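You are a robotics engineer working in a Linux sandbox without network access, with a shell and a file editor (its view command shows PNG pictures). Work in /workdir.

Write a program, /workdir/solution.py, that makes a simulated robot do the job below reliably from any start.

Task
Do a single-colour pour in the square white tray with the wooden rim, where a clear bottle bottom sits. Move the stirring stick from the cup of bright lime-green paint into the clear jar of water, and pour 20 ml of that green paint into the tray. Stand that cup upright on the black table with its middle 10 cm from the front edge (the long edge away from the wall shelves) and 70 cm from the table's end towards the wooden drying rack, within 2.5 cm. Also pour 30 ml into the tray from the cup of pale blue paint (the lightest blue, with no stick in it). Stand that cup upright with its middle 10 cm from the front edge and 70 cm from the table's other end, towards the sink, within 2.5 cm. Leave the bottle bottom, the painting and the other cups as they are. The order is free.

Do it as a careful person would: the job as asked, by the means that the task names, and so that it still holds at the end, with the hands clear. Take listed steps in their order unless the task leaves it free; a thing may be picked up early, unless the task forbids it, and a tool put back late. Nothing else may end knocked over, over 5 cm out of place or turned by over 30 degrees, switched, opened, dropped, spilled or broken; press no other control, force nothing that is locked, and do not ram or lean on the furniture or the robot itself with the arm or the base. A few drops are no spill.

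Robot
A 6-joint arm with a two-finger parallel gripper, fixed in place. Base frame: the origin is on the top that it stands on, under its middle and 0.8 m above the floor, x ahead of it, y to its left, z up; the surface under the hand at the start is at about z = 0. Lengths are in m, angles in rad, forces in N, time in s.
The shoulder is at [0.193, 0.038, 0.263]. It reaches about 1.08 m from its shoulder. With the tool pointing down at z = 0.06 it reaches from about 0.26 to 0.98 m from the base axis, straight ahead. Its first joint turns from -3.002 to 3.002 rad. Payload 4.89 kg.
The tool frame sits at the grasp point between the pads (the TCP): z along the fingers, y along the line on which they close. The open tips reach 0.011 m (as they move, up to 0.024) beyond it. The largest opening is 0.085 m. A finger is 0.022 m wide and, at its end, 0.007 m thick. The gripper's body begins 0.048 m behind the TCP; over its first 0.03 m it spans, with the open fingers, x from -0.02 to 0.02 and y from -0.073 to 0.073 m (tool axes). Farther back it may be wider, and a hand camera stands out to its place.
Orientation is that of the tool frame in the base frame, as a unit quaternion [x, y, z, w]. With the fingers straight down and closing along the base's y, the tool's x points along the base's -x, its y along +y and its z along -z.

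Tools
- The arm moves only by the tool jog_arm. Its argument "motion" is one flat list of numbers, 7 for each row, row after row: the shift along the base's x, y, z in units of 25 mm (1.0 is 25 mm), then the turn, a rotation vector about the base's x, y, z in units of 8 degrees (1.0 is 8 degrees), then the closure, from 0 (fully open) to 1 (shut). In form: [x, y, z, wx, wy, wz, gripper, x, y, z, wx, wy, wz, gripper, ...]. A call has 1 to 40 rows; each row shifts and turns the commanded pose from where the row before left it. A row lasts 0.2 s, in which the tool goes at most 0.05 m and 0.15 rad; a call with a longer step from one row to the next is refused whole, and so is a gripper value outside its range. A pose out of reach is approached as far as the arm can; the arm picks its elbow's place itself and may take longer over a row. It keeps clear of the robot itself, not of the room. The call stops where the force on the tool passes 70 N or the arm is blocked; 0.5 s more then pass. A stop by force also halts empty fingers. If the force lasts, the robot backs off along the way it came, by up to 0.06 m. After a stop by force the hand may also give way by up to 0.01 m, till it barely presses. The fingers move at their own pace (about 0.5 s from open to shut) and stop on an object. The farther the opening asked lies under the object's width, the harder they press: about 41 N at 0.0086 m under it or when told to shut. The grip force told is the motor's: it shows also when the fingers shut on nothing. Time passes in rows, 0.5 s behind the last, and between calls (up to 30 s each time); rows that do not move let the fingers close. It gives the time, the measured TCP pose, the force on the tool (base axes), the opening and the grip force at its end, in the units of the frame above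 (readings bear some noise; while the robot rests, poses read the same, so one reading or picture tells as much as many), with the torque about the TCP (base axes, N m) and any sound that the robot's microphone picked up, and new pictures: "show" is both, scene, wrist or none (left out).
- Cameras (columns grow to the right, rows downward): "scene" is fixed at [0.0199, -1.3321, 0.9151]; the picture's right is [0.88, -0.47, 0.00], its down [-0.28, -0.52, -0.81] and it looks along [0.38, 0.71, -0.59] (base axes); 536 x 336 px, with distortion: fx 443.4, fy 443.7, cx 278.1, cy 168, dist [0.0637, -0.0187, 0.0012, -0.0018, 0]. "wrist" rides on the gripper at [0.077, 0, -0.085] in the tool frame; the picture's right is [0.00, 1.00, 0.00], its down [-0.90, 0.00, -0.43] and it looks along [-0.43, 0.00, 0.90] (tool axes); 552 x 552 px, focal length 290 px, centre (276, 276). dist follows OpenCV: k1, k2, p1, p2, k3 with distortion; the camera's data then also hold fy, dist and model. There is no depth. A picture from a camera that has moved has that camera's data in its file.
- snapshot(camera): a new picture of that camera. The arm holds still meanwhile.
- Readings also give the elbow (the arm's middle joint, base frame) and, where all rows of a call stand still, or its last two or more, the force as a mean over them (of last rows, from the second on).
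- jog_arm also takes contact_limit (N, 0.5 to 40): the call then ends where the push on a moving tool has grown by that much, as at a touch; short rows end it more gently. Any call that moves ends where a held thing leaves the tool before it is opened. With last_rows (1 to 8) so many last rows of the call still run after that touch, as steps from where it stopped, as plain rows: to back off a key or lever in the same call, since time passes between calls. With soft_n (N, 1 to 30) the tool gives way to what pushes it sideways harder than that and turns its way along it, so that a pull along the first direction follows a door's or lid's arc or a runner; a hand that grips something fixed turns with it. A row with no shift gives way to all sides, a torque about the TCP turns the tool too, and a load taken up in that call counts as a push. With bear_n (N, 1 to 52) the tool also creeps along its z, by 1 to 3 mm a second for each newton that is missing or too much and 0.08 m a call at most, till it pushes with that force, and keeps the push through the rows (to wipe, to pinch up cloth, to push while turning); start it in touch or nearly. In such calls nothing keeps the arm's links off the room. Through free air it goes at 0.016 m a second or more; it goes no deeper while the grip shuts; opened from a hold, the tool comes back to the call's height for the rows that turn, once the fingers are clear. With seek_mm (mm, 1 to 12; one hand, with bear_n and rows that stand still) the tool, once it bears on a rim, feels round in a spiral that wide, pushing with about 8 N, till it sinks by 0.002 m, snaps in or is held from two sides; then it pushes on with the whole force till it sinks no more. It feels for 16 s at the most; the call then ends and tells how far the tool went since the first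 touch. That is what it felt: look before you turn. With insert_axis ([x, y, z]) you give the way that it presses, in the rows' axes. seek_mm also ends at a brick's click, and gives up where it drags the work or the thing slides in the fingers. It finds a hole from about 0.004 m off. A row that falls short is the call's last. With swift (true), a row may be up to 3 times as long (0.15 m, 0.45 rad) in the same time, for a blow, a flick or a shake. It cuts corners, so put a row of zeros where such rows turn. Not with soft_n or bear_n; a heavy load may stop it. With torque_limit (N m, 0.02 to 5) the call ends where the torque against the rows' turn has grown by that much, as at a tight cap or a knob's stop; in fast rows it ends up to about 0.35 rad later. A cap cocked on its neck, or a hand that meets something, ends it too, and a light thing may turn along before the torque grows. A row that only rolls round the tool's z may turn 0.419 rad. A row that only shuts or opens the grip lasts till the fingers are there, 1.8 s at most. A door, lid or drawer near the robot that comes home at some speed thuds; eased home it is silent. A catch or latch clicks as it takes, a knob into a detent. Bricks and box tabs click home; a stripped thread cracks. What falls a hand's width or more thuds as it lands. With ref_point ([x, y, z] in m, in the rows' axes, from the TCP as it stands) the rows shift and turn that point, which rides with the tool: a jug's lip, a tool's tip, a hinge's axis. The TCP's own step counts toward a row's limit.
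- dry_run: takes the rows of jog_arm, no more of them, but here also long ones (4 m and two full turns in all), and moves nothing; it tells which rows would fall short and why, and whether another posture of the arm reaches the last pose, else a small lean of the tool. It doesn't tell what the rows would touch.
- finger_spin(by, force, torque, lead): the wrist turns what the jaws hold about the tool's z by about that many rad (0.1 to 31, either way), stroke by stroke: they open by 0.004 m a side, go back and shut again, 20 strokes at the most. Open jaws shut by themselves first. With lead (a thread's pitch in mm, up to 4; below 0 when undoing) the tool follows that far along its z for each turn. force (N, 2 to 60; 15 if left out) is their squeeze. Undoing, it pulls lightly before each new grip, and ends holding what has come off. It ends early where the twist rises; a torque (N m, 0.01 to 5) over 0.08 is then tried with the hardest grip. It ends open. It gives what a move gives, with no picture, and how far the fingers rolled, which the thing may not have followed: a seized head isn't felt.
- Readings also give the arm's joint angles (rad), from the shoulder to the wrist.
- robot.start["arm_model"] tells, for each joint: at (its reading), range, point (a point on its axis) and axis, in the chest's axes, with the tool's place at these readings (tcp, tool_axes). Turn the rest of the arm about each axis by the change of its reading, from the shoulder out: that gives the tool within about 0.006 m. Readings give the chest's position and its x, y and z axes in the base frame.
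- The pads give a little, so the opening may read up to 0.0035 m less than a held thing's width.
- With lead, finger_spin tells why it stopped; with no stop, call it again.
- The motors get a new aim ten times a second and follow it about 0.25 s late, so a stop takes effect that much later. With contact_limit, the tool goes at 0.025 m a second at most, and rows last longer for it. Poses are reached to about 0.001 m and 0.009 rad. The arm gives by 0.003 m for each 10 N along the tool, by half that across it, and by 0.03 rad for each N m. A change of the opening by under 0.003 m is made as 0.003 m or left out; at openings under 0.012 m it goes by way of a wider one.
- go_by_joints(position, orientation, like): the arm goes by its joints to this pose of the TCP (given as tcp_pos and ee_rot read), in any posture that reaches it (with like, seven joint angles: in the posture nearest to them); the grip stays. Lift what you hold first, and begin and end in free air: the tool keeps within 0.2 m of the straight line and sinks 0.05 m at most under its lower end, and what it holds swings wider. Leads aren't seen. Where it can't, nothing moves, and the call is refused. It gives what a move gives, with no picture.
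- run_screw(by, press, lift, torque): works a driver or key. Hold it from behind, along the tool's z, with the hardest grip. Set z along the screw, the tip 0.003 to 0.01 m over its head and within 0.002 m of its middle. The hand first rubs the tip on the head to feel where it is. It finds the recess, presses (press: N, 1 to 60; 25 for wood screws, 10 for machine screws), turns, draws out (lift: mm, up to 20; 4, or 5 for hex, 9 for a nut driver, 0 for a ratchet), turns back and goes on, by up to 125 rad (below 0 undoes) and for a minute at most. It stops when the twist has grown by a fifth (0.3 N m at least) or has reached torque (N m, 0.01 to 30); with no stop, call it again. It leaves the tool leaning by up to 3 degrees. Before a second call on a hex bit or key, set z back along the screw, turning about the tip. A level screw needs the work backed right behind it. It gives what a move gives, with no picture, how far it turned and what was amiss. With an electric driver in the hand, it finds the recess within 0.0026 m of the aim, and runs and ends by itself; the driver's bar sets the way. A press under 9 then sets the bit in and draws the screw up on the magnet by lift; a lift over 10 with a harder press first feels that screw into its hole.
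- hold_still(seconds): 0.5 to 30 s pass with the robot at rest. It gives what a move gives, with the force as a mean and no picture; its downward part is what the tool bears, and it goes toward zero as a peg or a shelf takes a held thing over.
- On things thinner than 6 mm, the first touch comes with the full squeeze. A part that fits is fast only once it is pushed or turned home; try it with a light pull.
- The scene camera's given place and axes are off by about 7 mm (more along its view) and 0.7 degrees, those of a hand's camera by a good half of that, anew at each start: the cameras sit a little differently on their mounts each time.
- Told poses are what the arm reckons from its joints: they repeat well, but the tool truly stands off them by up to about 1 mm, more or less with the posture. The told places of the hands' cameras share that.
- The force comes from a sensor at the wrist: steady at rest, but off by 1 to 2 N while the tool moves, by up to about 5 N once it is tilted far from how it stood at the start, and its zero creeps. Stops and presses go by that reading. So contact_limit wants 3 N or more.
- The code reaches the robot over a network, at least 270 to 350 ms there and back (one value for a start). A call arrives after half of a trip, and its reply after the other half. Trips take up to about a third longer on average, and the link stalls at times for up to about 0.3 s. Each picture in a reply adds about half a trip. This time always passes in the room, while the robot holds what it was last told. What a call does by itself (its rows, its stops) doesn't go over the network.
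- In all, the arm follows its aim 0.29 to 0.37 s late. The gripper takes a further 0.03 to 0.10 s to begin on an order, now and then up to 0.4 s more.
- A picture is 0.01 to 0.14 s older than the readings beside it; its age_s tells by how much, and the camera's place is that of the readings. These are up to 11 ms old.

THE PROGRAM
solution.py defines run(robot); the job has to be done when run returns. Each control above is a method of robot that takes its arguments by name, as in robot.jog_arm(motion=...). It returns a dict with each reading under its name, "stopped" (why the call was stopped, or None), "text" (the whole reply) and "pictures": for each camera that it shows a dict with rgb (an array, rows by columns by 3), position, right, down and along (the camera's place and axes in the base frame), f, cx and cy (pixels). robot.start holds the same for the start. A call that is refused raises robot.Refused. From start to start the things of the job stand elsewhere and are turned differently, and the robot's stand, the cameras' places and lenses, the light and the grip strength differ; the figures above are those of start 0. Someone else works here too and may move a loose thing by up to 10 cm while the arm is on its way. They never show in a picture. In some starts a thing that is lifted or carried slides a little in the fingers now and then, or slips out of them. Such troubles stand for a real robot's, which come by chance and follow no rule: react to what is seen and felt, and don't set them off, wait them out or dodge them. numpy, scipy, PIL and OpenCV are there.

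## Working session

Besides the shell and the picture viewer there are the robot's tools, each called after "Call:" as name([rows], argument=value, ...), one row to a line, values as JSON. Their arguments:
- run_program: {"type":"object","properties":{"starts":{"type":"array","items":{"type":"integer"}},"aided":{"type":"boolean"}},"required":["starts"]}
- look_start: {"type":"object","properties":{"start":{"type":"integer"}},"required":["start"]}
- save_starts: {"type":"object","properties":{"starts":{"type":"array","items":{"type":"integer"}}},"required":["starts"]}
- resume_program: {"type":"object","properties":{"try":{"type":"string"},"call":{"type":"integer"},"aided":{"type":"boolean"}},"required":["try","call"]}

Start 0 reads:
time: 0.0
tcp_pos: [0.3122, -0.3962, 0.3508]
ee_rot: [0.0, 1.0, 0.0, 0.0]
ft_force: [0.0, 0.0, 0.0]
moment: [0.0, 0.0, 0.0]
finger_gap: 0.0853
grasp_force: 0.1
joint angles: [-1.293, -0.072, 0.0, 1.885, 1.813, 1.571, -1.293]
elbow: [0.0581, 0.031, 0.6871]
chest position: [-0.0, -0.0, 0.263]
chest axes: [[1.0, 0.0004, 0.0], [-0.0004, 1.0, 0.0], [0.0, 0.0, 1.0]]
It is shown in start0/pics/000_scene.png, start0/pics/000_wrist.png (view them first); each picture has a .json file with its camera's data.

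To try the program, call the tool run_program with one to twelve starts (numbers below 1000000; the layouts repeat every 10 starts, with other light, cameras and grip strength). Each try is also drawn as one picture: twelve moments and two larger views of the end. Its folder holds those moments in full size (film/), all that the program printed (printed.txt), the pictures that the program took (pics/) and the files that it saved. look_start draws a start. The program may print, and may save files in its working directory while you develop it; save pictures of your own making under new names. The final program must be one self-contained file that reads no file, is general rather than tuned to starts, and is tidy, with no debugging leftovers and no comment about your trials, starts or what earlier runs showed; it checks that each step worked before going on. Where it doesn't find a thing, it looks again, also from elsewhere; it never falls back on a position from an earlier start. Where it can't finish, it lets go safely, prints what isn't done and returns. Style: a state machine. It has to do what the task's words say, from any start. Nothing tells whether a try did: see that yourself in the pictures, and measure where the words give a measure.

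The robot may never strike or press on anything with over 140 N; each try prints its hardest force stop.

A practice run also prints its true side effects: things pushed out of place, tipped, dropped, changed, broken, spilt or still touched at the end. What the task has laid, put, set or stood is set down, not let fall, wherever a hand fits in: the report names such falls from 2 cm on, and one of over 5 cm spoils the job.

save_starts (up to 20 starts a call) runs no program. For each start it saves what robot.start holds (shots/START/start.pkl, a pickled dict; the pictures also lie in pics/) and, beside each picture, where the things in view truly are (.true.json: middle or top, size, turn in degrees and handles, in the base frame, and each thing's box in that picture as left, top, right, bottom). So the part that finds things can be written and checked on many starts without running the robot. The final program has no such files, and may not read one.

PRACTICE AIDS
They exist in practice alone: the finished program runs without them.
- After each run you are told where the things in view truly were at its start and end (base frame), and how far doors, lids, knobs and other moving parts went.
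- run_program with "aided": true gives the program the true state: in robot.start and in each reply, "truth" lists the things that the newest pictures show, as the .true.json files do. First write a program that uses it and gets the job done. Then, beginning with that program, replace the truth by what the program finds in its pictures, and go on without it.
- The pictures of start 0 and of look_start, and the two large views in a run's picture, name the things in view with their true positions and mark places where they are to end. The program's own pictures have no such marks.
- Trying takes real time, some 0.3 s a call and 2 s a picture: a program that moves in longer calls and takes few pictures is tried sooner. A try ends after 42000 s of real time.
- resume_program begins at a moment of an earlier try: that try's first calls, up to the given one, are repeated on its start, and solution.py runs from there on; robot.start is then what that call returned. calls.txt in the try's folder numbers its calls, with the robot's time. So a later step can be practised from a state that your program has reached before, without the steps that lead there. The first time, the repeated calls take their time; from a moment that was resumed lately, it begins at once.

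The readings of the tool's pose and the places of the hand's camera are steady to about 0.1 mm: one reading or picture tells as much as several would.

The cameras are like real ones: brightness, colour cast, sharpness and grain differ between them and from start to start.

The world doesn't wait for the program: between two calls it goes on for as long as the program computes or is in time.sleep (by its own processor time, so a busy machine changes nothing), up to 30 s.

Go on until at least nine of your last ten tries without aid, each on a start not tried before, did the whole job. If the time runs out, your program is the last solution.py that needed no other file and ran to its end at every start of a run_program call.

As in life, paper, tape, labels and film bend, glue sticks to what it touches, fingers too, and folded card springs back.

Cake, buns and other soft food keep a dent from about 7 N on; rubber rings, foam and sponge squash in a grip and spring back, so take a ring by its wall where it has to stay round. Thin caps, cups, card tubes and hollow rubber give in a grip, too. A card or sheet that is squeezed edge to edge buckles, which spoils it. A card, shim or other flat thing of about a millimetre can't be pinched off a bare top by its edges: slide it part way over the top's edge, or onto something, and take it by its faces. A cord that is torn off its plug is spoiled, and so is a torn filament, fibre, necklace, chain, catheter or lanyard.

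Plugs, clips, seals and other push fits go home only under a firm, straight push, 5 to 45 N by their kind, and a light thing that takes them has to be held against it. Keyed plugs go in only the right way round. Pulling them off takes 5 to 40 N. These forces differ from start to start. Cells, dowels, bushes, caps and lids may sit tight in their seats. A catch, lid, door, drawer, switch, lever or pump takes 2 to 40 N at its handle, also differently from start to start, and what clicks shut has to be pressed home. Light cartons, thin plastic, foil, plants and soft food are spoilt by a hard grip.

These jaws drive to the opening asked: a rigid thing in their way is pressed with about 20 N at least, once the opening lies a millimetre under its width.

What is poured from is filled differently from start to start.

```bash
cd /workdir; ls -laR . | head -50; cat start0/pics/*.json; nproc; free -g; python3 -c "import cv2, scipy, numpy; print(cv2.__version__, scipy.__version__, numpy.__version__)"
```

```text
.:
total 16
drwxr-xr-x  4 agent agent 4096 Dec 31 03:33 .
drwxr-xr-x 22 root  root  4096 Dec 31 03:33 ..
drwxr-xr-x  2 agent agent 4096 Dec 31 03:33 pics
drwxr-xr-x  3 agent agent 4096 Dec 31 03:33 start0

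./pics:
total 8
drwxr-xr-x 2 agent agent 4096 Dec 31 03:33 .
drwxr-xr-x 4 agent agent 4096 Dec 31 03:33 ..

./start0:
total 12
drwxr-xr-x 3 agent agent 4096 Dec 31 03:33 .
drwxr-xr-x 4 agent agent 4096 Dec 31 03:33 ..
drwxr-xr-x 2 agent agent 4096 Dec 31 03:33 pics

./start0/pics:
total 820
drwxr-xr-x 2 agent agent   4096 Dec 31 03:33 .
drwxr-xr-x 3 agent agent   4096 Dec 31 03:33 ..
-rw-r--r-- 1 agent agent    275 Jan  1  1970 000_scene.json
-rw-r--r-- 1 agent agent 306606 Jan  1  1970 000_scene.png
-rw-r--r-- 1 agent agent    194 Jan  1  1970 000_wrist.json
-rw-r--r-- 1 agent agent 513312 Jan  1  1970 000_wrist.png
{"position": [0.0199, -1.3321, 0.9151], "right": [0.8841, -0.4672, 0.0], "down": [-0.276, -0.5223, -0.8068], "along": [0.377, 0.7133, -0.5908], "f": 443.4, "cx": 278.1, "cy": 168.0, "fy": 443.7, "dist": [0.0637, -0.0187, 0.0012, -0.0018, 0], "model": "radial", "age_s": 0.08}{"position": [0.2358, -0.3968, 0.436], "right": [-0.0007, 1.0, -0.0003], "down": [0.9024, 0.0008, 0.4309], "along": [0.4309, -0.0, -0.9024], "f": 290.0, "cx": 276.0, "cy": 276.0, "age_s": 0.066}2
               total        used        free      shared  buff/cache   available
Mem:               3           0           3           0           0           3
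Swap:              0           0           0
4.12.0 1.16.1 2.3.5
```

View /workdir/start0/pics/000_scene.png

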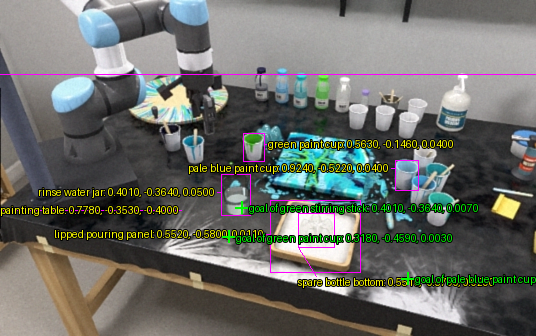

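View /workdir/start0/pics/000_wrist.png

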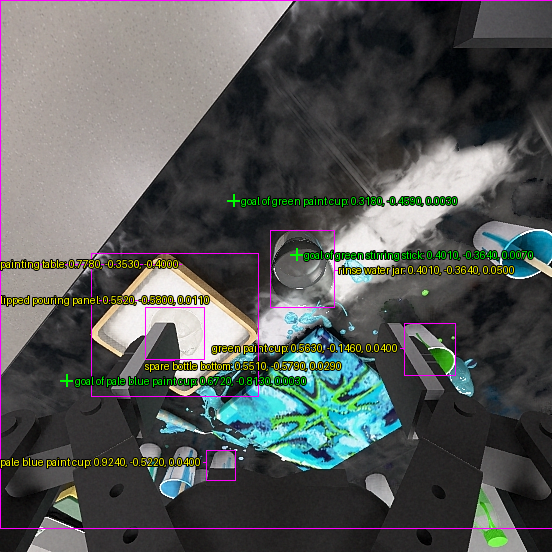

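Call:
save_starts(starts=[0,1,2,3,4,5,6,7,8,9,10,11,12,13,14,15,16,17,18,19])

```text
shots/0: start.pkl, pics/000_scene.true.json, pics/000_wrist.true.json
shots/1: start.pkl, pics/000_scene.true.json, pics/000_wrist.true.json
shots/2: start.pkl, pics/000_scene.true.json, pics/000_wrist.true.json
shots/3: start.pkl, pics/000_scene.true.json, pics/000_wrist.true.json
shots/4: start.pkl, pics/000_scene.true.json, pics/000_wrist.true.json
shots/5: start.pkl, pics/000_scene.true.json, pics/000_wrist.true.json
shots/6: start.pkl, pics/000_scene.true.json, pics/000_wrist.true.json
shots/7: start.pkl, pics/000_scene.true.json, pics/000_wrist.true.json
shots/8: start.pkl, pics/000_scene.true.json, pics/000_wrist.true.json
shots/9: start.pkl, pics/000_scene.true.json, pics/000_wrist.true.json
shots/10: start.pkl, pics/000_scene.true.json, pics/000_wrist.true.json
shots/11: start.pkl, pics/000_scene.true.json, pics/000_wrist.true.json
shots/12: start.pkl, pics/000_scene.true.json, pics/000_wrist.true.json
shots/13: start.pkl, pics/000_scene.true.json, pics/000_wrist.true.json
shots/14: start.pkl, pics/000_scene.true.json, pics/000_wrist.true.json
shots/15: start.pkl, pics/000_scene.true.json, pics/000_wrist.true.json
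shots/16: start.pkl, pics/000_scene.true.json, pics/000_wrist.true.json
shots/17: start.pkl, pics/000_scene.true.json, pics/000_wrist.true.json
shots/18: start.pkl, pics/000_scene.true.json, pics/000_wrist.true.json
shots/19: start.pkl, pics/000_scene.true.json, pics/000_wrist.true.json
```

Call:
look_start(start=1)

```text
time: 0.0
tcp_pos: [0.5906, -0.1136, 0.3228]
ee_rot: [0.001, 1.0, -0.001, 0.001]
ft_force: [0.0, 0.0, 0.0]
moment: [0.0, 0.0, 0.0]
finger_gap: 0.0852
grasp_force: 0.1
joint angles: [-0.461, 0.124, 0.0, 1.759, 1.885, 1.571, -0.459]
elbow: [0.1099, -0.017, 0.6851]
chest position: [0.0001, -0.0, 0.2631]
chest axes: [[1.0, 0.0004, 0.0], [-0.0004, 1.0, 0.0], [0.0, 0.0, 1.0]]
pictures: runs/002_start1/pics/000_scene.png, runs/002_start1/pics/000_wrist.png
```

```bash
cd /workdir; cat shots/0/pics/000_scene.true.json; echo; cat shots/0/pics/000_wrist.true.json; echo; python3 -c "
import pickle
d=pickle.load(open('shots/0/start.pkl','rb'))
for k,v in d.items():
    if k=='pictures':
        for c,p in v.items(): print(c,{a:(b.shape if hasattr(b,'shape') and b.ndim>1 else b) for a,b in p.items()})
    else: print(k,v)
"
```

```text
{"time_s": 0.0, "things": [{"name": "rinse water jar", "centre": [0.401, -0.364, 0.05], "size": [0.084, 0.084, 0.1], "yaw": 84.0, "tilt": 0, "foot_top_z": [0.0, 0.1], "box": [221, 174, 250, 215]}, {"name": "green paint cup", "centre": [0.563, -0.146, 0.04], "size": [0.068, 0.068, 0.08], "yaw": -45.0, "tilt": 0, "foot_top_z": [0.0, 0.08], "box": [243, 133, 264, 161]}, {"name": "lipped pouring panel", "centre": [0.552, -0.58, 0.011], "size": [0.22, 0.22, 0.022], "yaw": -45.0, "tilt": 0, "foot_top_z": [0.0, 0.022], "box": [270, 200, 360, 272]}, {"name": "painting table", "centre": [0.778, -0.353, -0.4], "size": [1.907, 1.007, 0.8],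 "yaw": -45.0, "tilt": 0, "foot_top_z": [-0.8, 0.0], "box": [-2, 74, 556, 341]}, {"name": "pale blue paint cup", "centre": [0.924, -0.522, 0.04], "size": [0.068, 0.068, 0.08], "yaw": -45.0, "tilt": 0, "foot_top_z": [0.0, 0.08], "box": [395, 160, 418, 190]}, {"name": "spare bottle bottom", "centre": [0.551, -0.579, 0.029], "size": [0.098, 0.099, 0.045], "yaw": -45.0, "tilt": 0, "foot_top_z": [0.006, 0.051], "box": [298, 213, 334, 247]}]}
{"time_s": 0.0, "things": [{"name": "rinse water jar", "centre": [0.401, -0.364, 0.05], "size": [0.084, 0.084, 0.1], "yaw": 84.0, "tilt": 0, "foot_top_z": [0.0, 0.1], "box": [270, 230, 334, 307]}, {"name": "green paint cup", "centre": [0.563, -0.146, 0.04], "size": [0.068, 0.068, 0.08], "yaw": -45.0, "tilt": 0, "foot_top_z": [0.0, 0.08], "box": [404, 323, 455, 375]}, {"name": "lipped pouring panel", "centre": [0.552, -0.58, 0.011], "size": [0.22, 0.22, 0.022], "yaw": -45.0, "tilt": 0, "foot_top_z": [0.0, 0.022], "box": [91, 253, 258, 396]}, {"name": "painting table", "centre": [0.778, -0.353, -0.4], "size": [1.907, 1.007, 0.8], "yaw": -45.0, "tilt": 0, "foot_top_z": [-0.8, 0.0], "box": [0, 0, 552, 528]}, {"name": "pale blue paint cup", "centre": [0.924, -0.522, 0.04], "size": [0.068, 0.068, 0.08], "yaw": -45.0, "tilt": 0, "foot_top_z": [0.0, 0.08], "box": [206, 450, 235, 480]}, {"name": "spare bottle bottom", "centre": [0.551, -0.579, 0.029], "size": [0.098, 0.099, 0.045], "yaw": -45.0, "tilt": 0, "foot_top_z": [0.006, 0.051], "box": [145, 307, 204, 359]}]}
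stopped None
text time: 0.0
tcp_pos: [0.3122, -0.3962, 0.3508]
ee_rot: [0.0, 1.0, 0.0, 0.0]
ft_force: [0.0, 0.0, 0.0]
moment: [0.0, 0.0, 0.0]
finger_gap: 0.0853
grasp_force: 0.1
joint angles: [-1.293, -0.072, 0.0, 1.885, 1.813, 1.571, -1.293]
elbow: [0.0581, 0.031, 0.6871]
chest position: [-0.0, -0.0, 0.263]
chest axes: [[1.0, 0.0004, 0.0], [-0.0004, 1.0, 0.0], [0.0, 0.0, 1.0]]
time 0.0
tcp_pos [0.3122, -0.3962, 0.3508]
ee_rot [0.0, 1.0, 0.0, 0.0]
ft_force [0.0, 0.0, 0.0]
moment [0.0, 0.0, 0.0]
finger_gap 0.0853
grasp_force 0.1
joint angles [-1.293, -0.072, 0.0, 1.885, 1.813, 1.571, -1.293]
elbow [0.0581, 0.031, 0.6871]
chest position [-0.0, -0.0, 0.263]
chest axes [[1.0, 0.0004, 0.0], [-0.0004, 1.0, 0.0], [0.0, 0.0, 1.0]]
scene {'position': array([ 0.0199, -1.3321,  0.9151]), 'right': array([ 0.8841, -0.4672,  0.    ]), 'down': array([-0.276 , -0.5223, -0.8068]), 'along': array([ 0.377 ,  0.7133, -0.5908]), 'f': 443.4, 'cx': 278.1, 'cy': 168.0, 'fy': 443.7, 'dist': array([ 0.0637, -0.0187,  0.0012, -0.0018,  0.    ]), 'model': 'radial', 'age_s': 0.08, 'rgb': (336, 536, 3)}
wrist {'position': array([ 0.2358, -0.3968,  0.436 ]), 'right': array([-7.e-04,  1.e+00, -3.e-04]), 'down': array([9.024e-01, 8.000e-04, 4.309e-01]), 'along': array([ 0.4309, -0.    , -0.9024]), 'f': 290.0, 'cx': 276.0, 'cy': 276.0, 'age_s': 0.066, 'rgb': (552, 552, 3)}
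arm_model {'at': [-1.29346, -0.07121, 0.0, 1.88426, 1.8127, 1.57115, -1.29364], 'range': [[-2.96706, 2.96706], [-1.65806, 1.95477], [0.0, 0.0], [0.03491, 2.86234], [-1.15192, 4.76475], [-2.96706, 2.96706], [-3.05433, 3.05433]], 'point': [[0.06, 0.0, 0.0], [0.1927, 0.0378, 0.0], [0.1927, 0.0378, 0.0], [0.0585, 0.031, 0.424], [0.1627, -0.335, 0.3299], [0.2848, -0.3002, 0.3299], [0.3122, -0.3964, 0.2298]], 'axis': [[0.0, 0.0, 1.0], [0.9618, 0.2739, 0.0], [0.0, 0.0, 0.0], [0.9618, 0.2739, 0.0], [-0.9618, -0.2739, 0.0], [-0.2739, 0.9618, 0.0004], [-0.0004, 0.0003, -1.0]], 'slides': [False, False, False, False, False, False, False], 'tcp': [0.3121, -0.3963, 0.0878], 'tool_axes': [[-1.0, -0.0003, 0.0004], [-0.0003, 1.0, 0.0003], [-0.0004, 0.0003, -1.0]]}
```

View /workdir/runs/002_start1/pics/000_scene.png

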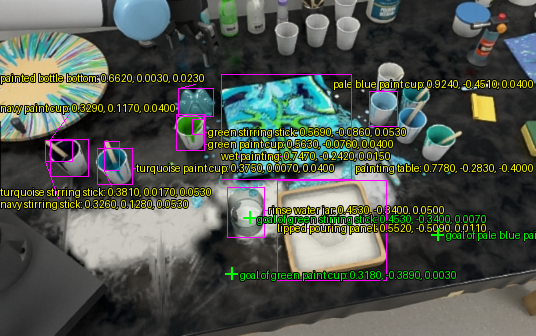

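View /workdir/runs/002_start1/pics/000_wrist.png

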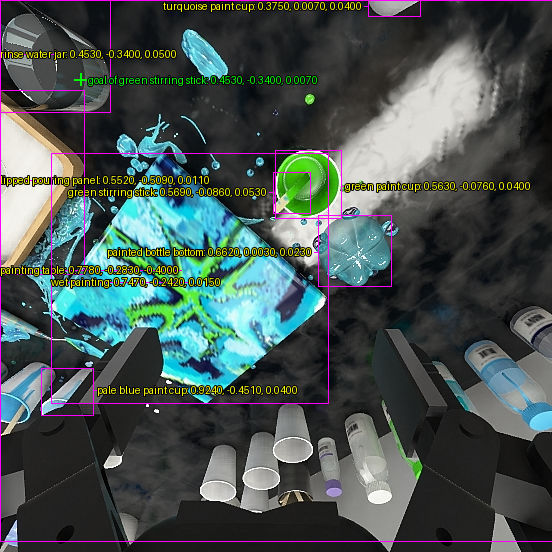

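```bash
cd /workdir; mkdir -p dev; cat > dev/ov.py <<'E'
import pickle,json,cv2,numpy as np
np.set_printoptions(precision=3,suppress=True)
for s in range(20):
    d=pickle.load(open(f'shots/{s}/start.pkl','rb'))
    th={}
    for c in ('scene','wrist'):
        for t in json.load(open(f'shots/{s}/pics/000_{c}.true.json'))['things']: th[t['name']]=t
    sc=d['pictures']['scene']
    print(s,'tcp',d['tcp_pos'],d['ee_rot'],'cam',sc['position'],sc['along'],sc['f'],sc['rgb'].shape, d['pictures']['wrist']['f'])
    if s<12:
      for n,t in sorted(th.items()): print('    ',n,t['centre'],t['size'],t['yaw'],t['tilt'],t['foot_top_z'])
E
python3 dev/ov.py
```

```text
0 tcp [0.3122, -0.3962, 0.3508] [0.0, 1.0, 0.0, 0.0] cam [ 0.02  -1.332  0.915] [ 0.377  0.713 -0.591] 443.4 (336, 536, 3) 290.0
     green paint cup [0.563, -0.146, 0.04] [0.068, 0.068, 0.08] -45.0 0 [0.0, 0.08]
     lipped pouring panel [0.552, -0.58, 0.011] [0.22, 0.22, 0.022] -45.0 0 [0.0, 0.022]
     painting table [0.778, -0.353, -0.4] [1.907, 1.007, 0.8] -45.0 0 [-0.8, 0.0]
     pale blue paint cup [0.924, -0.522, 0.04] [0.068, 0.068, 0.08] -45.0 0 [0.0, 0.08]
     rinse water jar [0.401, -0.364, 0.05] [0.084, 0.084, 0.1] 84.0 0 [0.0, 0.1]
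     spare bottle bottom [0.551, -0.579, 0.029] [0.098, 0.099, 0.045] -45.0 0 [0.006, 0.051]
1 tcp [0.5906, -0.1136, 0.3228] [0.001, 1.0, -0.001, 0.001] cam [ 0.1   -0.662  0.972] [ 0.449  0.3   -0.842] 432.2 (336, 536, 3) 290.0
     green paint cup [0.563, -0.076, 0.04] [0.068, 0.068, 0.08] -45.0 0 [0.0, 0.08]
     green stirring stick [0.569, -0.086, 0.053] [0.002, 0.01, 0.114] -60.0 32 [0.004, 0.102]
     lipped pouring panel [0.552, -0.509, 0.011] [0.22, 0.22, 0.022] -45.0 0 [0.0, 0.022]
     navy paint cup [0.329, 0.117, 0.04] [0.068, 0.068, 0.08] -45.0 0 [0.0, 0.08]
     navy stirring stick [0.326, 0.128, 0.053] [0.002, 0.01, 0.114] 105.0 32 [0.004, 0.102]
     painted bottle bottom [0.662, 0.003, 0.023] [0.098, 0.099, 0.045] -28.0 0 [0.0, 0.045]
     painting table [0.778, -0.283, -0.4] [1.907, 1.007, 0.8] -45.0 0 [-0.8, 0.0]
     pale blue paint cup [0.924, -0.451, 0.04] [0.068, 0.068, 0.08] -45.0 0 [0.0, 0.08]
     rinse water jar [0.453, -0.34, 0.05] [0.084, 0.084, 0.1] 50.0 0 [0.0, 0.1]
     turquoise paint cup [0.375, 0.007, 0.04] [0.068, 0.068, 0.08] -45.0 0 [0.0, 0.08]
     turquoise stirring stick [0.381, 0.017, 0.053] [0.002, 0.01, 0.114] 58.0 32 [0.004, 0.102]
     wet painting [0.747, -0.242, 0.015] [0.301, 0.301, 0.03] -43.0 0 [0.0, 0.03]
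2 tcp [0.3408, -0.2784, 0.3905] [-0.001, 1.0, -0.001, 0.0] cam [ 1.127 -0.248  0.914] [-0.565 -0.125 -0.816] 313.8 (336, 536, 3) 290.0
     green paint cup [0.563, -0.076, 0.04] [0.068, 0.068, 0.08] -45.0 0 [0.0, 0.08]
     green stirring stick [0.569, -0.086, 0.053] [0.002, 0.01, 0.114] -60.0 32 [0.004, 0.102]
     lipped pouring panel [0.552, -0.509, 0.011] [0.22, 0.22, 0.022] -45.0 0 [0.0, 0.022]
     painting table [0.778, -0.283, -0.4] [1.907, 1.007, 0.8] -45.0 0 [-0.8, 0.0]
     pale blue paint cup [0.924, -0.451, 0.04] [0.068, 0.068, 0.08] -45.0 0 [0.0, 0.08]
     rinse water jar [0.47, -0.32, 0.05] [0.084, 0.084, 0.1] -154.0 0 [0.0, 0.1]
     turquoise stirring stick [0.381, 0.017, 0.053] [0.002, 0.01, 0.114] 58.0 32 [0.004, 0.102]
3 tcp [0.5909, -0.082, 0.3938] [0.0, 1.0, 0.0, 0.0] cam [-0.079 -0.794  1.245] [ 0.479  0.35  -0.805] 443.4 (336, 536, 3) 290.0
     green paint cup [0.563, -0.076, 0.04] [0.068, 0.068, 0.08] -45.0 0 [0.0, 0.08]
     green stirring stick [0.569, -0.086, 0.053] [0.002, 0.01, 0.114] -60.0 32 [0.004, 0.102]
     lipped pouring panel [0.552, -0.509, 0.011] [0.22, 0.22, 0.022] -45.0 0 [0.0, 0.022]
     painted bottle bottom [0.662, 0.003, 0.023] [0.098, 0.099, 0.045] -28.0 0 [0.0, 0.045]
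     painting table [0.778, -0.283, -0.4] [1.907, 1.007, 0.8] -45.0 0 [-0.8, 0.0]
     pale blue paint cup [0.924, -0.451, 0.04] [0.068, 0.068, 0.08] -45.0 0 [0.0, 0.08]
     rinse water jar [0.448, -0.213, 0.05] [0.084, 0.084, 0.1] -17.0 0 [0.0, 0.1]
     turquoise paint cup [0.375, 0.007, 0.04] [0.068, 0.068, 0.08] -45.0 0 [0.0, 0.08]
     turquoise stirring stick [0.381, 0.017, 0.053] [0.002, 0.01, 0.114] 58.0 32 [0.004, 0.102]
     wet painting [0.747, -0.242, 0.015] [0.301, 0.301, 0.03] -43.0 0 [0.0, 0.03]
4 tcp [0.4669, -0.3019, 0.334] [0.0, 1.0, 0.0, -0.001] cam [-0.053 -0.806  0.827] [ 0.566  0.445 -0.694] 398.3 (336, 536, 3) 290.0
     green paint cup [0.528, -0.111, 0.04] [0.068, 0.068, 0.08] -45.0 0 [0.0, 0.08]
     green stirring stick [0.534, -0.121, 0.053] [0.002, 0.01, 0.114] -60.0 32 [0.004, 0.102]
     lipped pouring panel [0.516, -0.544, 0.011] [0.22, 0.22, 0.022] -45.0 0 [0.0, 0.022]
     painted bottle bottom [0.627, -0.032, 0.023] [0.098, 0.099, 0.045] -28.0 0 [0.0, 0.045]
     painting table [0.742, -0.318, -0.4] [1.907, 1.007, 0.8] -45.0 0 [-0.8, 0.0]
     pale blue paint cup [0.889, -0.487, 0.04] [0.068, 0.068, 0.08] -45.0 0 [0.0, 0.08]
     rinse water jar [0.404, -0.234, 0.05] [0.084, 0.084, 0.1] -74.0 0 [0.0, 0.1]
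     spare bottle bottom [0.515, -0.543, 0.029] [0.098, 0.099, 0.045] -45.0 0 [0.006, 0.051]
     turquoise paint cup [0.339, -0.028, 0.04] [0.068, 0.068, 0.08] -45.0 0 [0.0, 0.08]
     turquoise stirring stick [0.346, -0.019, 0.053] [0.002, 0.01, 0.114] 58.0 32 [0.004, 0.102]
     wet painting [0.712, -0.278, 0.015] [0.301, 0.301, 0.03] -43.0 0 [0.0, 0.03]
5 tcp [0.1636, -0.5454, 0.3356] [0.0, 1.0, 0.0, 0.0] cam [0.679 0.275 0.884] [-0.184 -0.634 -0.751] 395.3 (336, 536, 3) 290.0
     green paint cup [0.563, -0.076, 0.04] [0.068, 0.068, 0.08] -45.0 0 [0.0, 0.08]
     green stirring stick [0.569, -0.086, 0.053] [0.002, 0.01, 0.114] -60.0 32 [0.004, 0.102]
     lipped pouring panel [0.552, -0.509, 0.011] [0.22, 0.22, 0.022] -45.0 0 [0.0, 0.022]
     painting table [0.778, -0.283, -0.4] [1.907, 1.007, 0.8] -45.0 0 [-0.8, 0.0]
     pale blue paint cup [0.924, -0.452, 0.04] [0.068, 0.068, 0.08] -45.0 0 [0.0, 0.08]
     rinse water jar [0.462, -0.184, 0.05] [0.084, 0.084, 0.1] 110.0 0 [0.0, 0.1]
6 tcp [0.5335, -0.1359, 0.3917] [0.0, 1.0, 0.0, 0.0] cam [ 0.024 -0.932  1.265] [ 0.359  0.461 -0.811] 443.4 (336, 536, 3) 290.0
     green paint cup [0.563, -0.076, 0.04] [0.068, 0.068, 0.08] -45.0 0 [0.0, 0.08]
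     green stirring stick [0.569, -0.086, 0.053] [0.002, 0.01, 0.114] -60.0 32 [0.004, 0.102]
     lipped pouring panel [0.552, -0.509, 0.011] [0.22, 0.22, 0.022] -45.0 0 [0.0, 0.022]
     painted bottle bottom [0.662, 0.003, 0.023] [0.098, 0.099, 0.045] -28.0 0 [0.0, 0.045]
     painting table [0.778, -0.283, -0.4] [1.907, 1.007, 0.8] -45.0 0 [-0.8, 0.0]
     pale blue paint cup [0.924, -0.451, 0.04] [0.068, 0.068, 0.08] -45.0 0 [0.0, 0.08]
     rinse water jar [0.4, -0.159, 0.05] [0.084, 0.084, 0.1] -66.0 0 [0.0, 0.1]
     turquoise paint cup [0.375, 0.007, 0.04] [0.068, 0.068, 0.08] -45.0 0 [0.0, 0.08]
     turquoise stirring stick [0.381, 0.017, 0.053] [0.002, 0.01, 0.114] 58.0 32 [0.004, 0.102]
     wet painting [0.747, -0.242, 0.015] [0.301, 0.301, 0.03] -43.0 0 [0.0, 0.03]
7 tcp [0.449, -0.1269, 0.3996] [0.0, 1.0, 0.0, 0.0] cam [ 0.07  -1.01   0.706] [ 0.47   0.694 -0.546] 415.4 (336, 536, 3) 290.0
     green paint cup [0.563, -0.076, 0.04] [0.068, 0.068, 0.08] -45.0 0 [0.0, 0.08]
     green stirring stick [0.569, -0.086, 0.053] [0.002, 0.01, 0.114] -60.0 32 [0.004, 0.102]
     lipped pouring panel [0.552, -0.509, 0.011] [0.22, 0.22, 0.022] -45.0 0 [0.0, 0.022]
     navy stirring stick [0.326, 0.128, 0.053] [0.002, 0.01, 0.114] 105.0 32 [0.004, 0.102]
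     painting table [0.778, -0.283, -0.4] [1.907, 1.007, 0.8] -45.0 0 [-0.8, 0.0]
     pale blue paint cup [0.924, -0.451, 0.04] [0.068, 0.068, 0.08] -45.0 0 [0.0, 0.08]
     rinse water jar [0.403, -0.171, 0.05] [0.084, 0.084, 0.1] -50.0 0 [0.0, 0.1]
     turquoise paint cup [0.375, 0.007, 0.04] [0.068, 0.068, 0.08] -45.0 0 [0.0, 0.08]
     turquoise stirring stick [0.381, 0.017, 0.053] [0.002, 0.01, 0.114] 58.0 32 [0.004, 0.102]
8 tcp [0.3185, -0.3829, 0.4145] [0.0, 1.0, 0.0, -0.001] cam [ 0.574 -0.964  0.911] [-0.037  0.589 -0.808] 320.3 (336, 536, 3) 290.0
     green paint cup [0.563, -0.076, 0.04] [0.068, 0.068, 0.08] -45.0 0 [0.0, 0.08]
     green stirring stick [0.569, -0.086, 0.053] [0.002, 0.01, 0.114] -60.0 32 [0.004, 0.102]
     lipped pouring panel [0.552, -0.509, 0.011] [0.22, 0.22, 0.022] -45.0 0 [0.0, 0.022]
     painting table [0.778, -0.283, -0.4] [1.907, 1.007, 0.8] -45.0 0 [-0.8, 0.0]
     pale blue paint cup [0.924, -0.451, 0.04] [0.068, 0.068, 0.08] -45.0 0 [0.0, 0.08]
     rinse water jar [0.379, -0.203, 0.05] [0.084, 0.084, 0.1] 3.0 0 [0.0, 0.1]
9 tcp [0.5859, -0.0725, 0.376] [0.002, 1.0, 0.0, 0.0] cam [1.089 0.536 0.695] [-0.405 -0.695 -0.594] 443.4 (336, 536, 3) 290.0
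     aqua paint cup [0.323, -0.195, 0.04] [0.068, 0.068, 0.08] 180.0 0 [0.0, 0.08]
     aqua stirring stick [0.312, -0.191, 0.053] [0.002, 0.01, 0.114] 163.0 32 [0.004, 0.102]
     blue paint cup [0.374, -0.262, 0.04] [0.068, 0.068, 0.08] -180.0 0 [0.0, 0.08]
     blue stirring stick [0.367, -0.279, 0.056] [0.002, 0.01, 0.114] -125.0 26 [0.004, 0.109]
     green paint cup [0.948, -0.345, 0.04] [0.068, 0.068, 0.08] -180.0 0 [0.0, 0.08]
     green stirring stick [0.937, -0.342, 0.053] [0.002, 0.01, 0.114] 165.0 32 [0.004, 0.102]
     lipped pouring panel [0.65, -0.03, 0.011] [0.22, 0.22, 0.022] -180.0 0 [0.0, 0.022]
     painting spatula [0.472, -0.231, 0.01] [0.237, 0.023, 0.019] 101.0 0 [0.0, 0.02]
     painting table [0.65, -0.35, -0.4] [1.907, 1.007, 0.8] -180.0 0 [-0.8, 0.0]
     pale blue paint cup [0.427, -0.334, 0.04] [0.068, 0.068, 0.08] -180.0 0 [0.0, 0.08]
     rinse water jar [1.001, -0.171, 0.05] [0.084, 0.084, 0.1] 104.0 0 [0.0, 0.1]
     spare bottle bottom [0.651, -0.03, 0.029] [0.098, 0.099, 0.045] -180.0 0 [0.006, 0.051]
10 tcp [0.3194, -0.4633, 0.3457] [-0.001, 1.0, -0.001, 0.0] cam [ 1.302 -0.552  0.691] [-0.782  0.066 -0.62 ] 304.2 (336, 536, 3) 290.0
     green paint cup [0.563, -0.146, 0.04] [0.068, 0.068, 0.08] -45.0 0 [0.0, 0.08]
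     green stirring stick [0.569, -0.156, 0.053] [0.002, 0.01, 0.114] -60.0 32 [0.004, 0.102]
     lipped pouring panel [0.552, -0.58, 0.011] [0.22, 0.22, 0.022] -45.0 0 [0.0, 0.022]
     painting table [0.778, -0.353, -0.4] [1.907, 1.007, 0.8] -45.0 0 [-0.8, 0.0]
     pale blue paint cup [0.924, -0.522, 0.04] [0.068, 0.068, 0.08] -45.0 0 [0.0, 0.08]
     rinse water jar [0.401, -0.364, 0.05] [0.084, 0.084, 0.1] 84.0 0 [0.0, 0.1]
     spare bottle bottom [0.551, -0.579, 0.029] [0.098, 0.099, 0.045] -45.0 0 [0.006, 0.051]
11 tcp [0.5882, -0.1551, 0.3505] [0.0, 1.0, 0.0, 0.0] cam [-0.484 -0.725  0.888] [ 0.776  0.292 -0.559] 443.4 (336, 536, 3) 290.0
     green paint cup [0.563, -0.076, 0.04] [0.068, 0.068, 0.08] -45.0 0 [0.0, 0.08]
     green stirring stick [0.569, -0.086, 0.053] [0.002, 0.01, 0.114] -60.0 32 [0.004, 0.102]
     lipped pouring panel [0.552, -0.509, 0.011] [0.22, 0.22, 0.022] -45.0 0 [0.0, 0.022]
     painted bottle bottom [0.662, 0.003, 0.023] [0.098, 0.099, 0.045] -28.0 0 [0.0, 0.045]
     painting table [0.778, -0.283, -0.4] [1.907, 1.007, 0.8] -45.0 0 [-0.8, 0.0]
     pale blue paint cup [0.924, -0.451, 0.04] [0.068, 0.068, 0.08] -45.0 0 [0.0, 0.08]
     rinse water jar [0.453, -0.34, 0.05] [0.084, 0.084, 0.1] 50.0 0 [0.0, 0.1]
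     turquoise paint cup [0.375, 0.007, 0.04] [0.068, 0.068, 0.08] -45.0 0 [0.0, 0.08]
     turquoise stirring stick [0.381, 0.017, 0.053] [0.002, 0.01, 0.114] 58.0 32 [0.004, 0.102]
     wet painting [0.747, -0.242, 0.015] [0.301, 0.301, 0.03] -43.0 0 [0.0, 0.03]
12 tcp [0.192, -0.4486, 0.4158] [0.001, 1.0, 0.0, 0.0] cam [ 1.301 -0.374  0.716] [-0.778 -0.035 -0.627] 293.7 (336, 536, 3) 290.0
13 tcp [0.2572, -0.4597, 0.3298] [0.0, 1.0, 0.0, 0.0] cam [ 0.309 -1.08   0.756] [ 0.197  0.746 -0.637] 374.5 (336, 536, 3) 290.0
14 tcp [0.2302, -0.4113, 0.4044] [0.0, 1.0, 0.0, 0.0] cam [ 0.763 -1.199  1.148] [-0.159  0.62  -0.768] 406.4 (336, 536, 3) 290.0
15 tcp [0.6034, -0.096, 0.359] [-0.001, 1.0, 0.0, 0.0] cam [-0.107 -0.599  0.847] [ 0.642  0.268 -0.719] 414.3 (336, 536, 3) 290.0
16 tcp [0.4256, -0.2989, 0.3473] [0.0, 1.0, 0.0, 0.001] cam [ 1.049 -0.583  0.95 ] [-0.532  0.173 -0.829] 256.7 (336, 536, 3) 290.0
17 tcp [0.511, 0.052, 0.3336] [0.0, 1.0, -0.001, 0.0] cam [ 0.472 -0.958  0.909] [ 0.047  0.602 -0.797] 321.4 (336, 536, 3) 290.0
18 tcp [0.5174, -0.0329, 0.4115] [-0.002, 1.0, 0.0, 0.0] cam [ 0.269 -0.894  0.934] [ 0.24   0.584 -0.776] 345.1 (336, 536, 3) 290.0
19 tcp [0.5657, 0.1583, 0.3855] [0.0, 1.0, 0.0, -0.001] cam [0.895 0.372 0.977] [-0.261 -0.441 -0.859] 388.6 (336, 536, 3) 290.0
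```

```bash
cd /workdir; cat > dev/mont.py <<'E'
import pickle,json,cv2,numpy as np
def m(cam,ss,cols,name,sc=1):
    ims=[]
    for s in ss:
        d=pickle.load(open(f'shots/{s}/start.pkl','rb'))
        im=cv2.resize(d['pictures'][cam]['rgb'][:,:,::-1].copy(),None,fx=sc,fy=sc,interpolation=cv2.INTER_CUBIC)
        cv2.putText(im,str(s),(5,25),0,0.9,(0,0,255),2)
        ims.append(im)
    while len(ims)%cols: ims.append(ims[0]*0)
    cv2.imwrite(name,np.vstack([np.hstack(ims[i:i+cols]) for i in range(0,len(ims),cols)]))
m('scene',range(0,12),3,'pics/m_scene_a.png')
m('scene',range(12,20),3,'pics/m_scene_b.png')
m('wrist',range(0,6),3,'pics/m_wrist_a.png')
m('wrist',range(6,12),3,'pics/m_wrist_b.png')
E
python3 dev/mont.py
```

```text
(no output)
```

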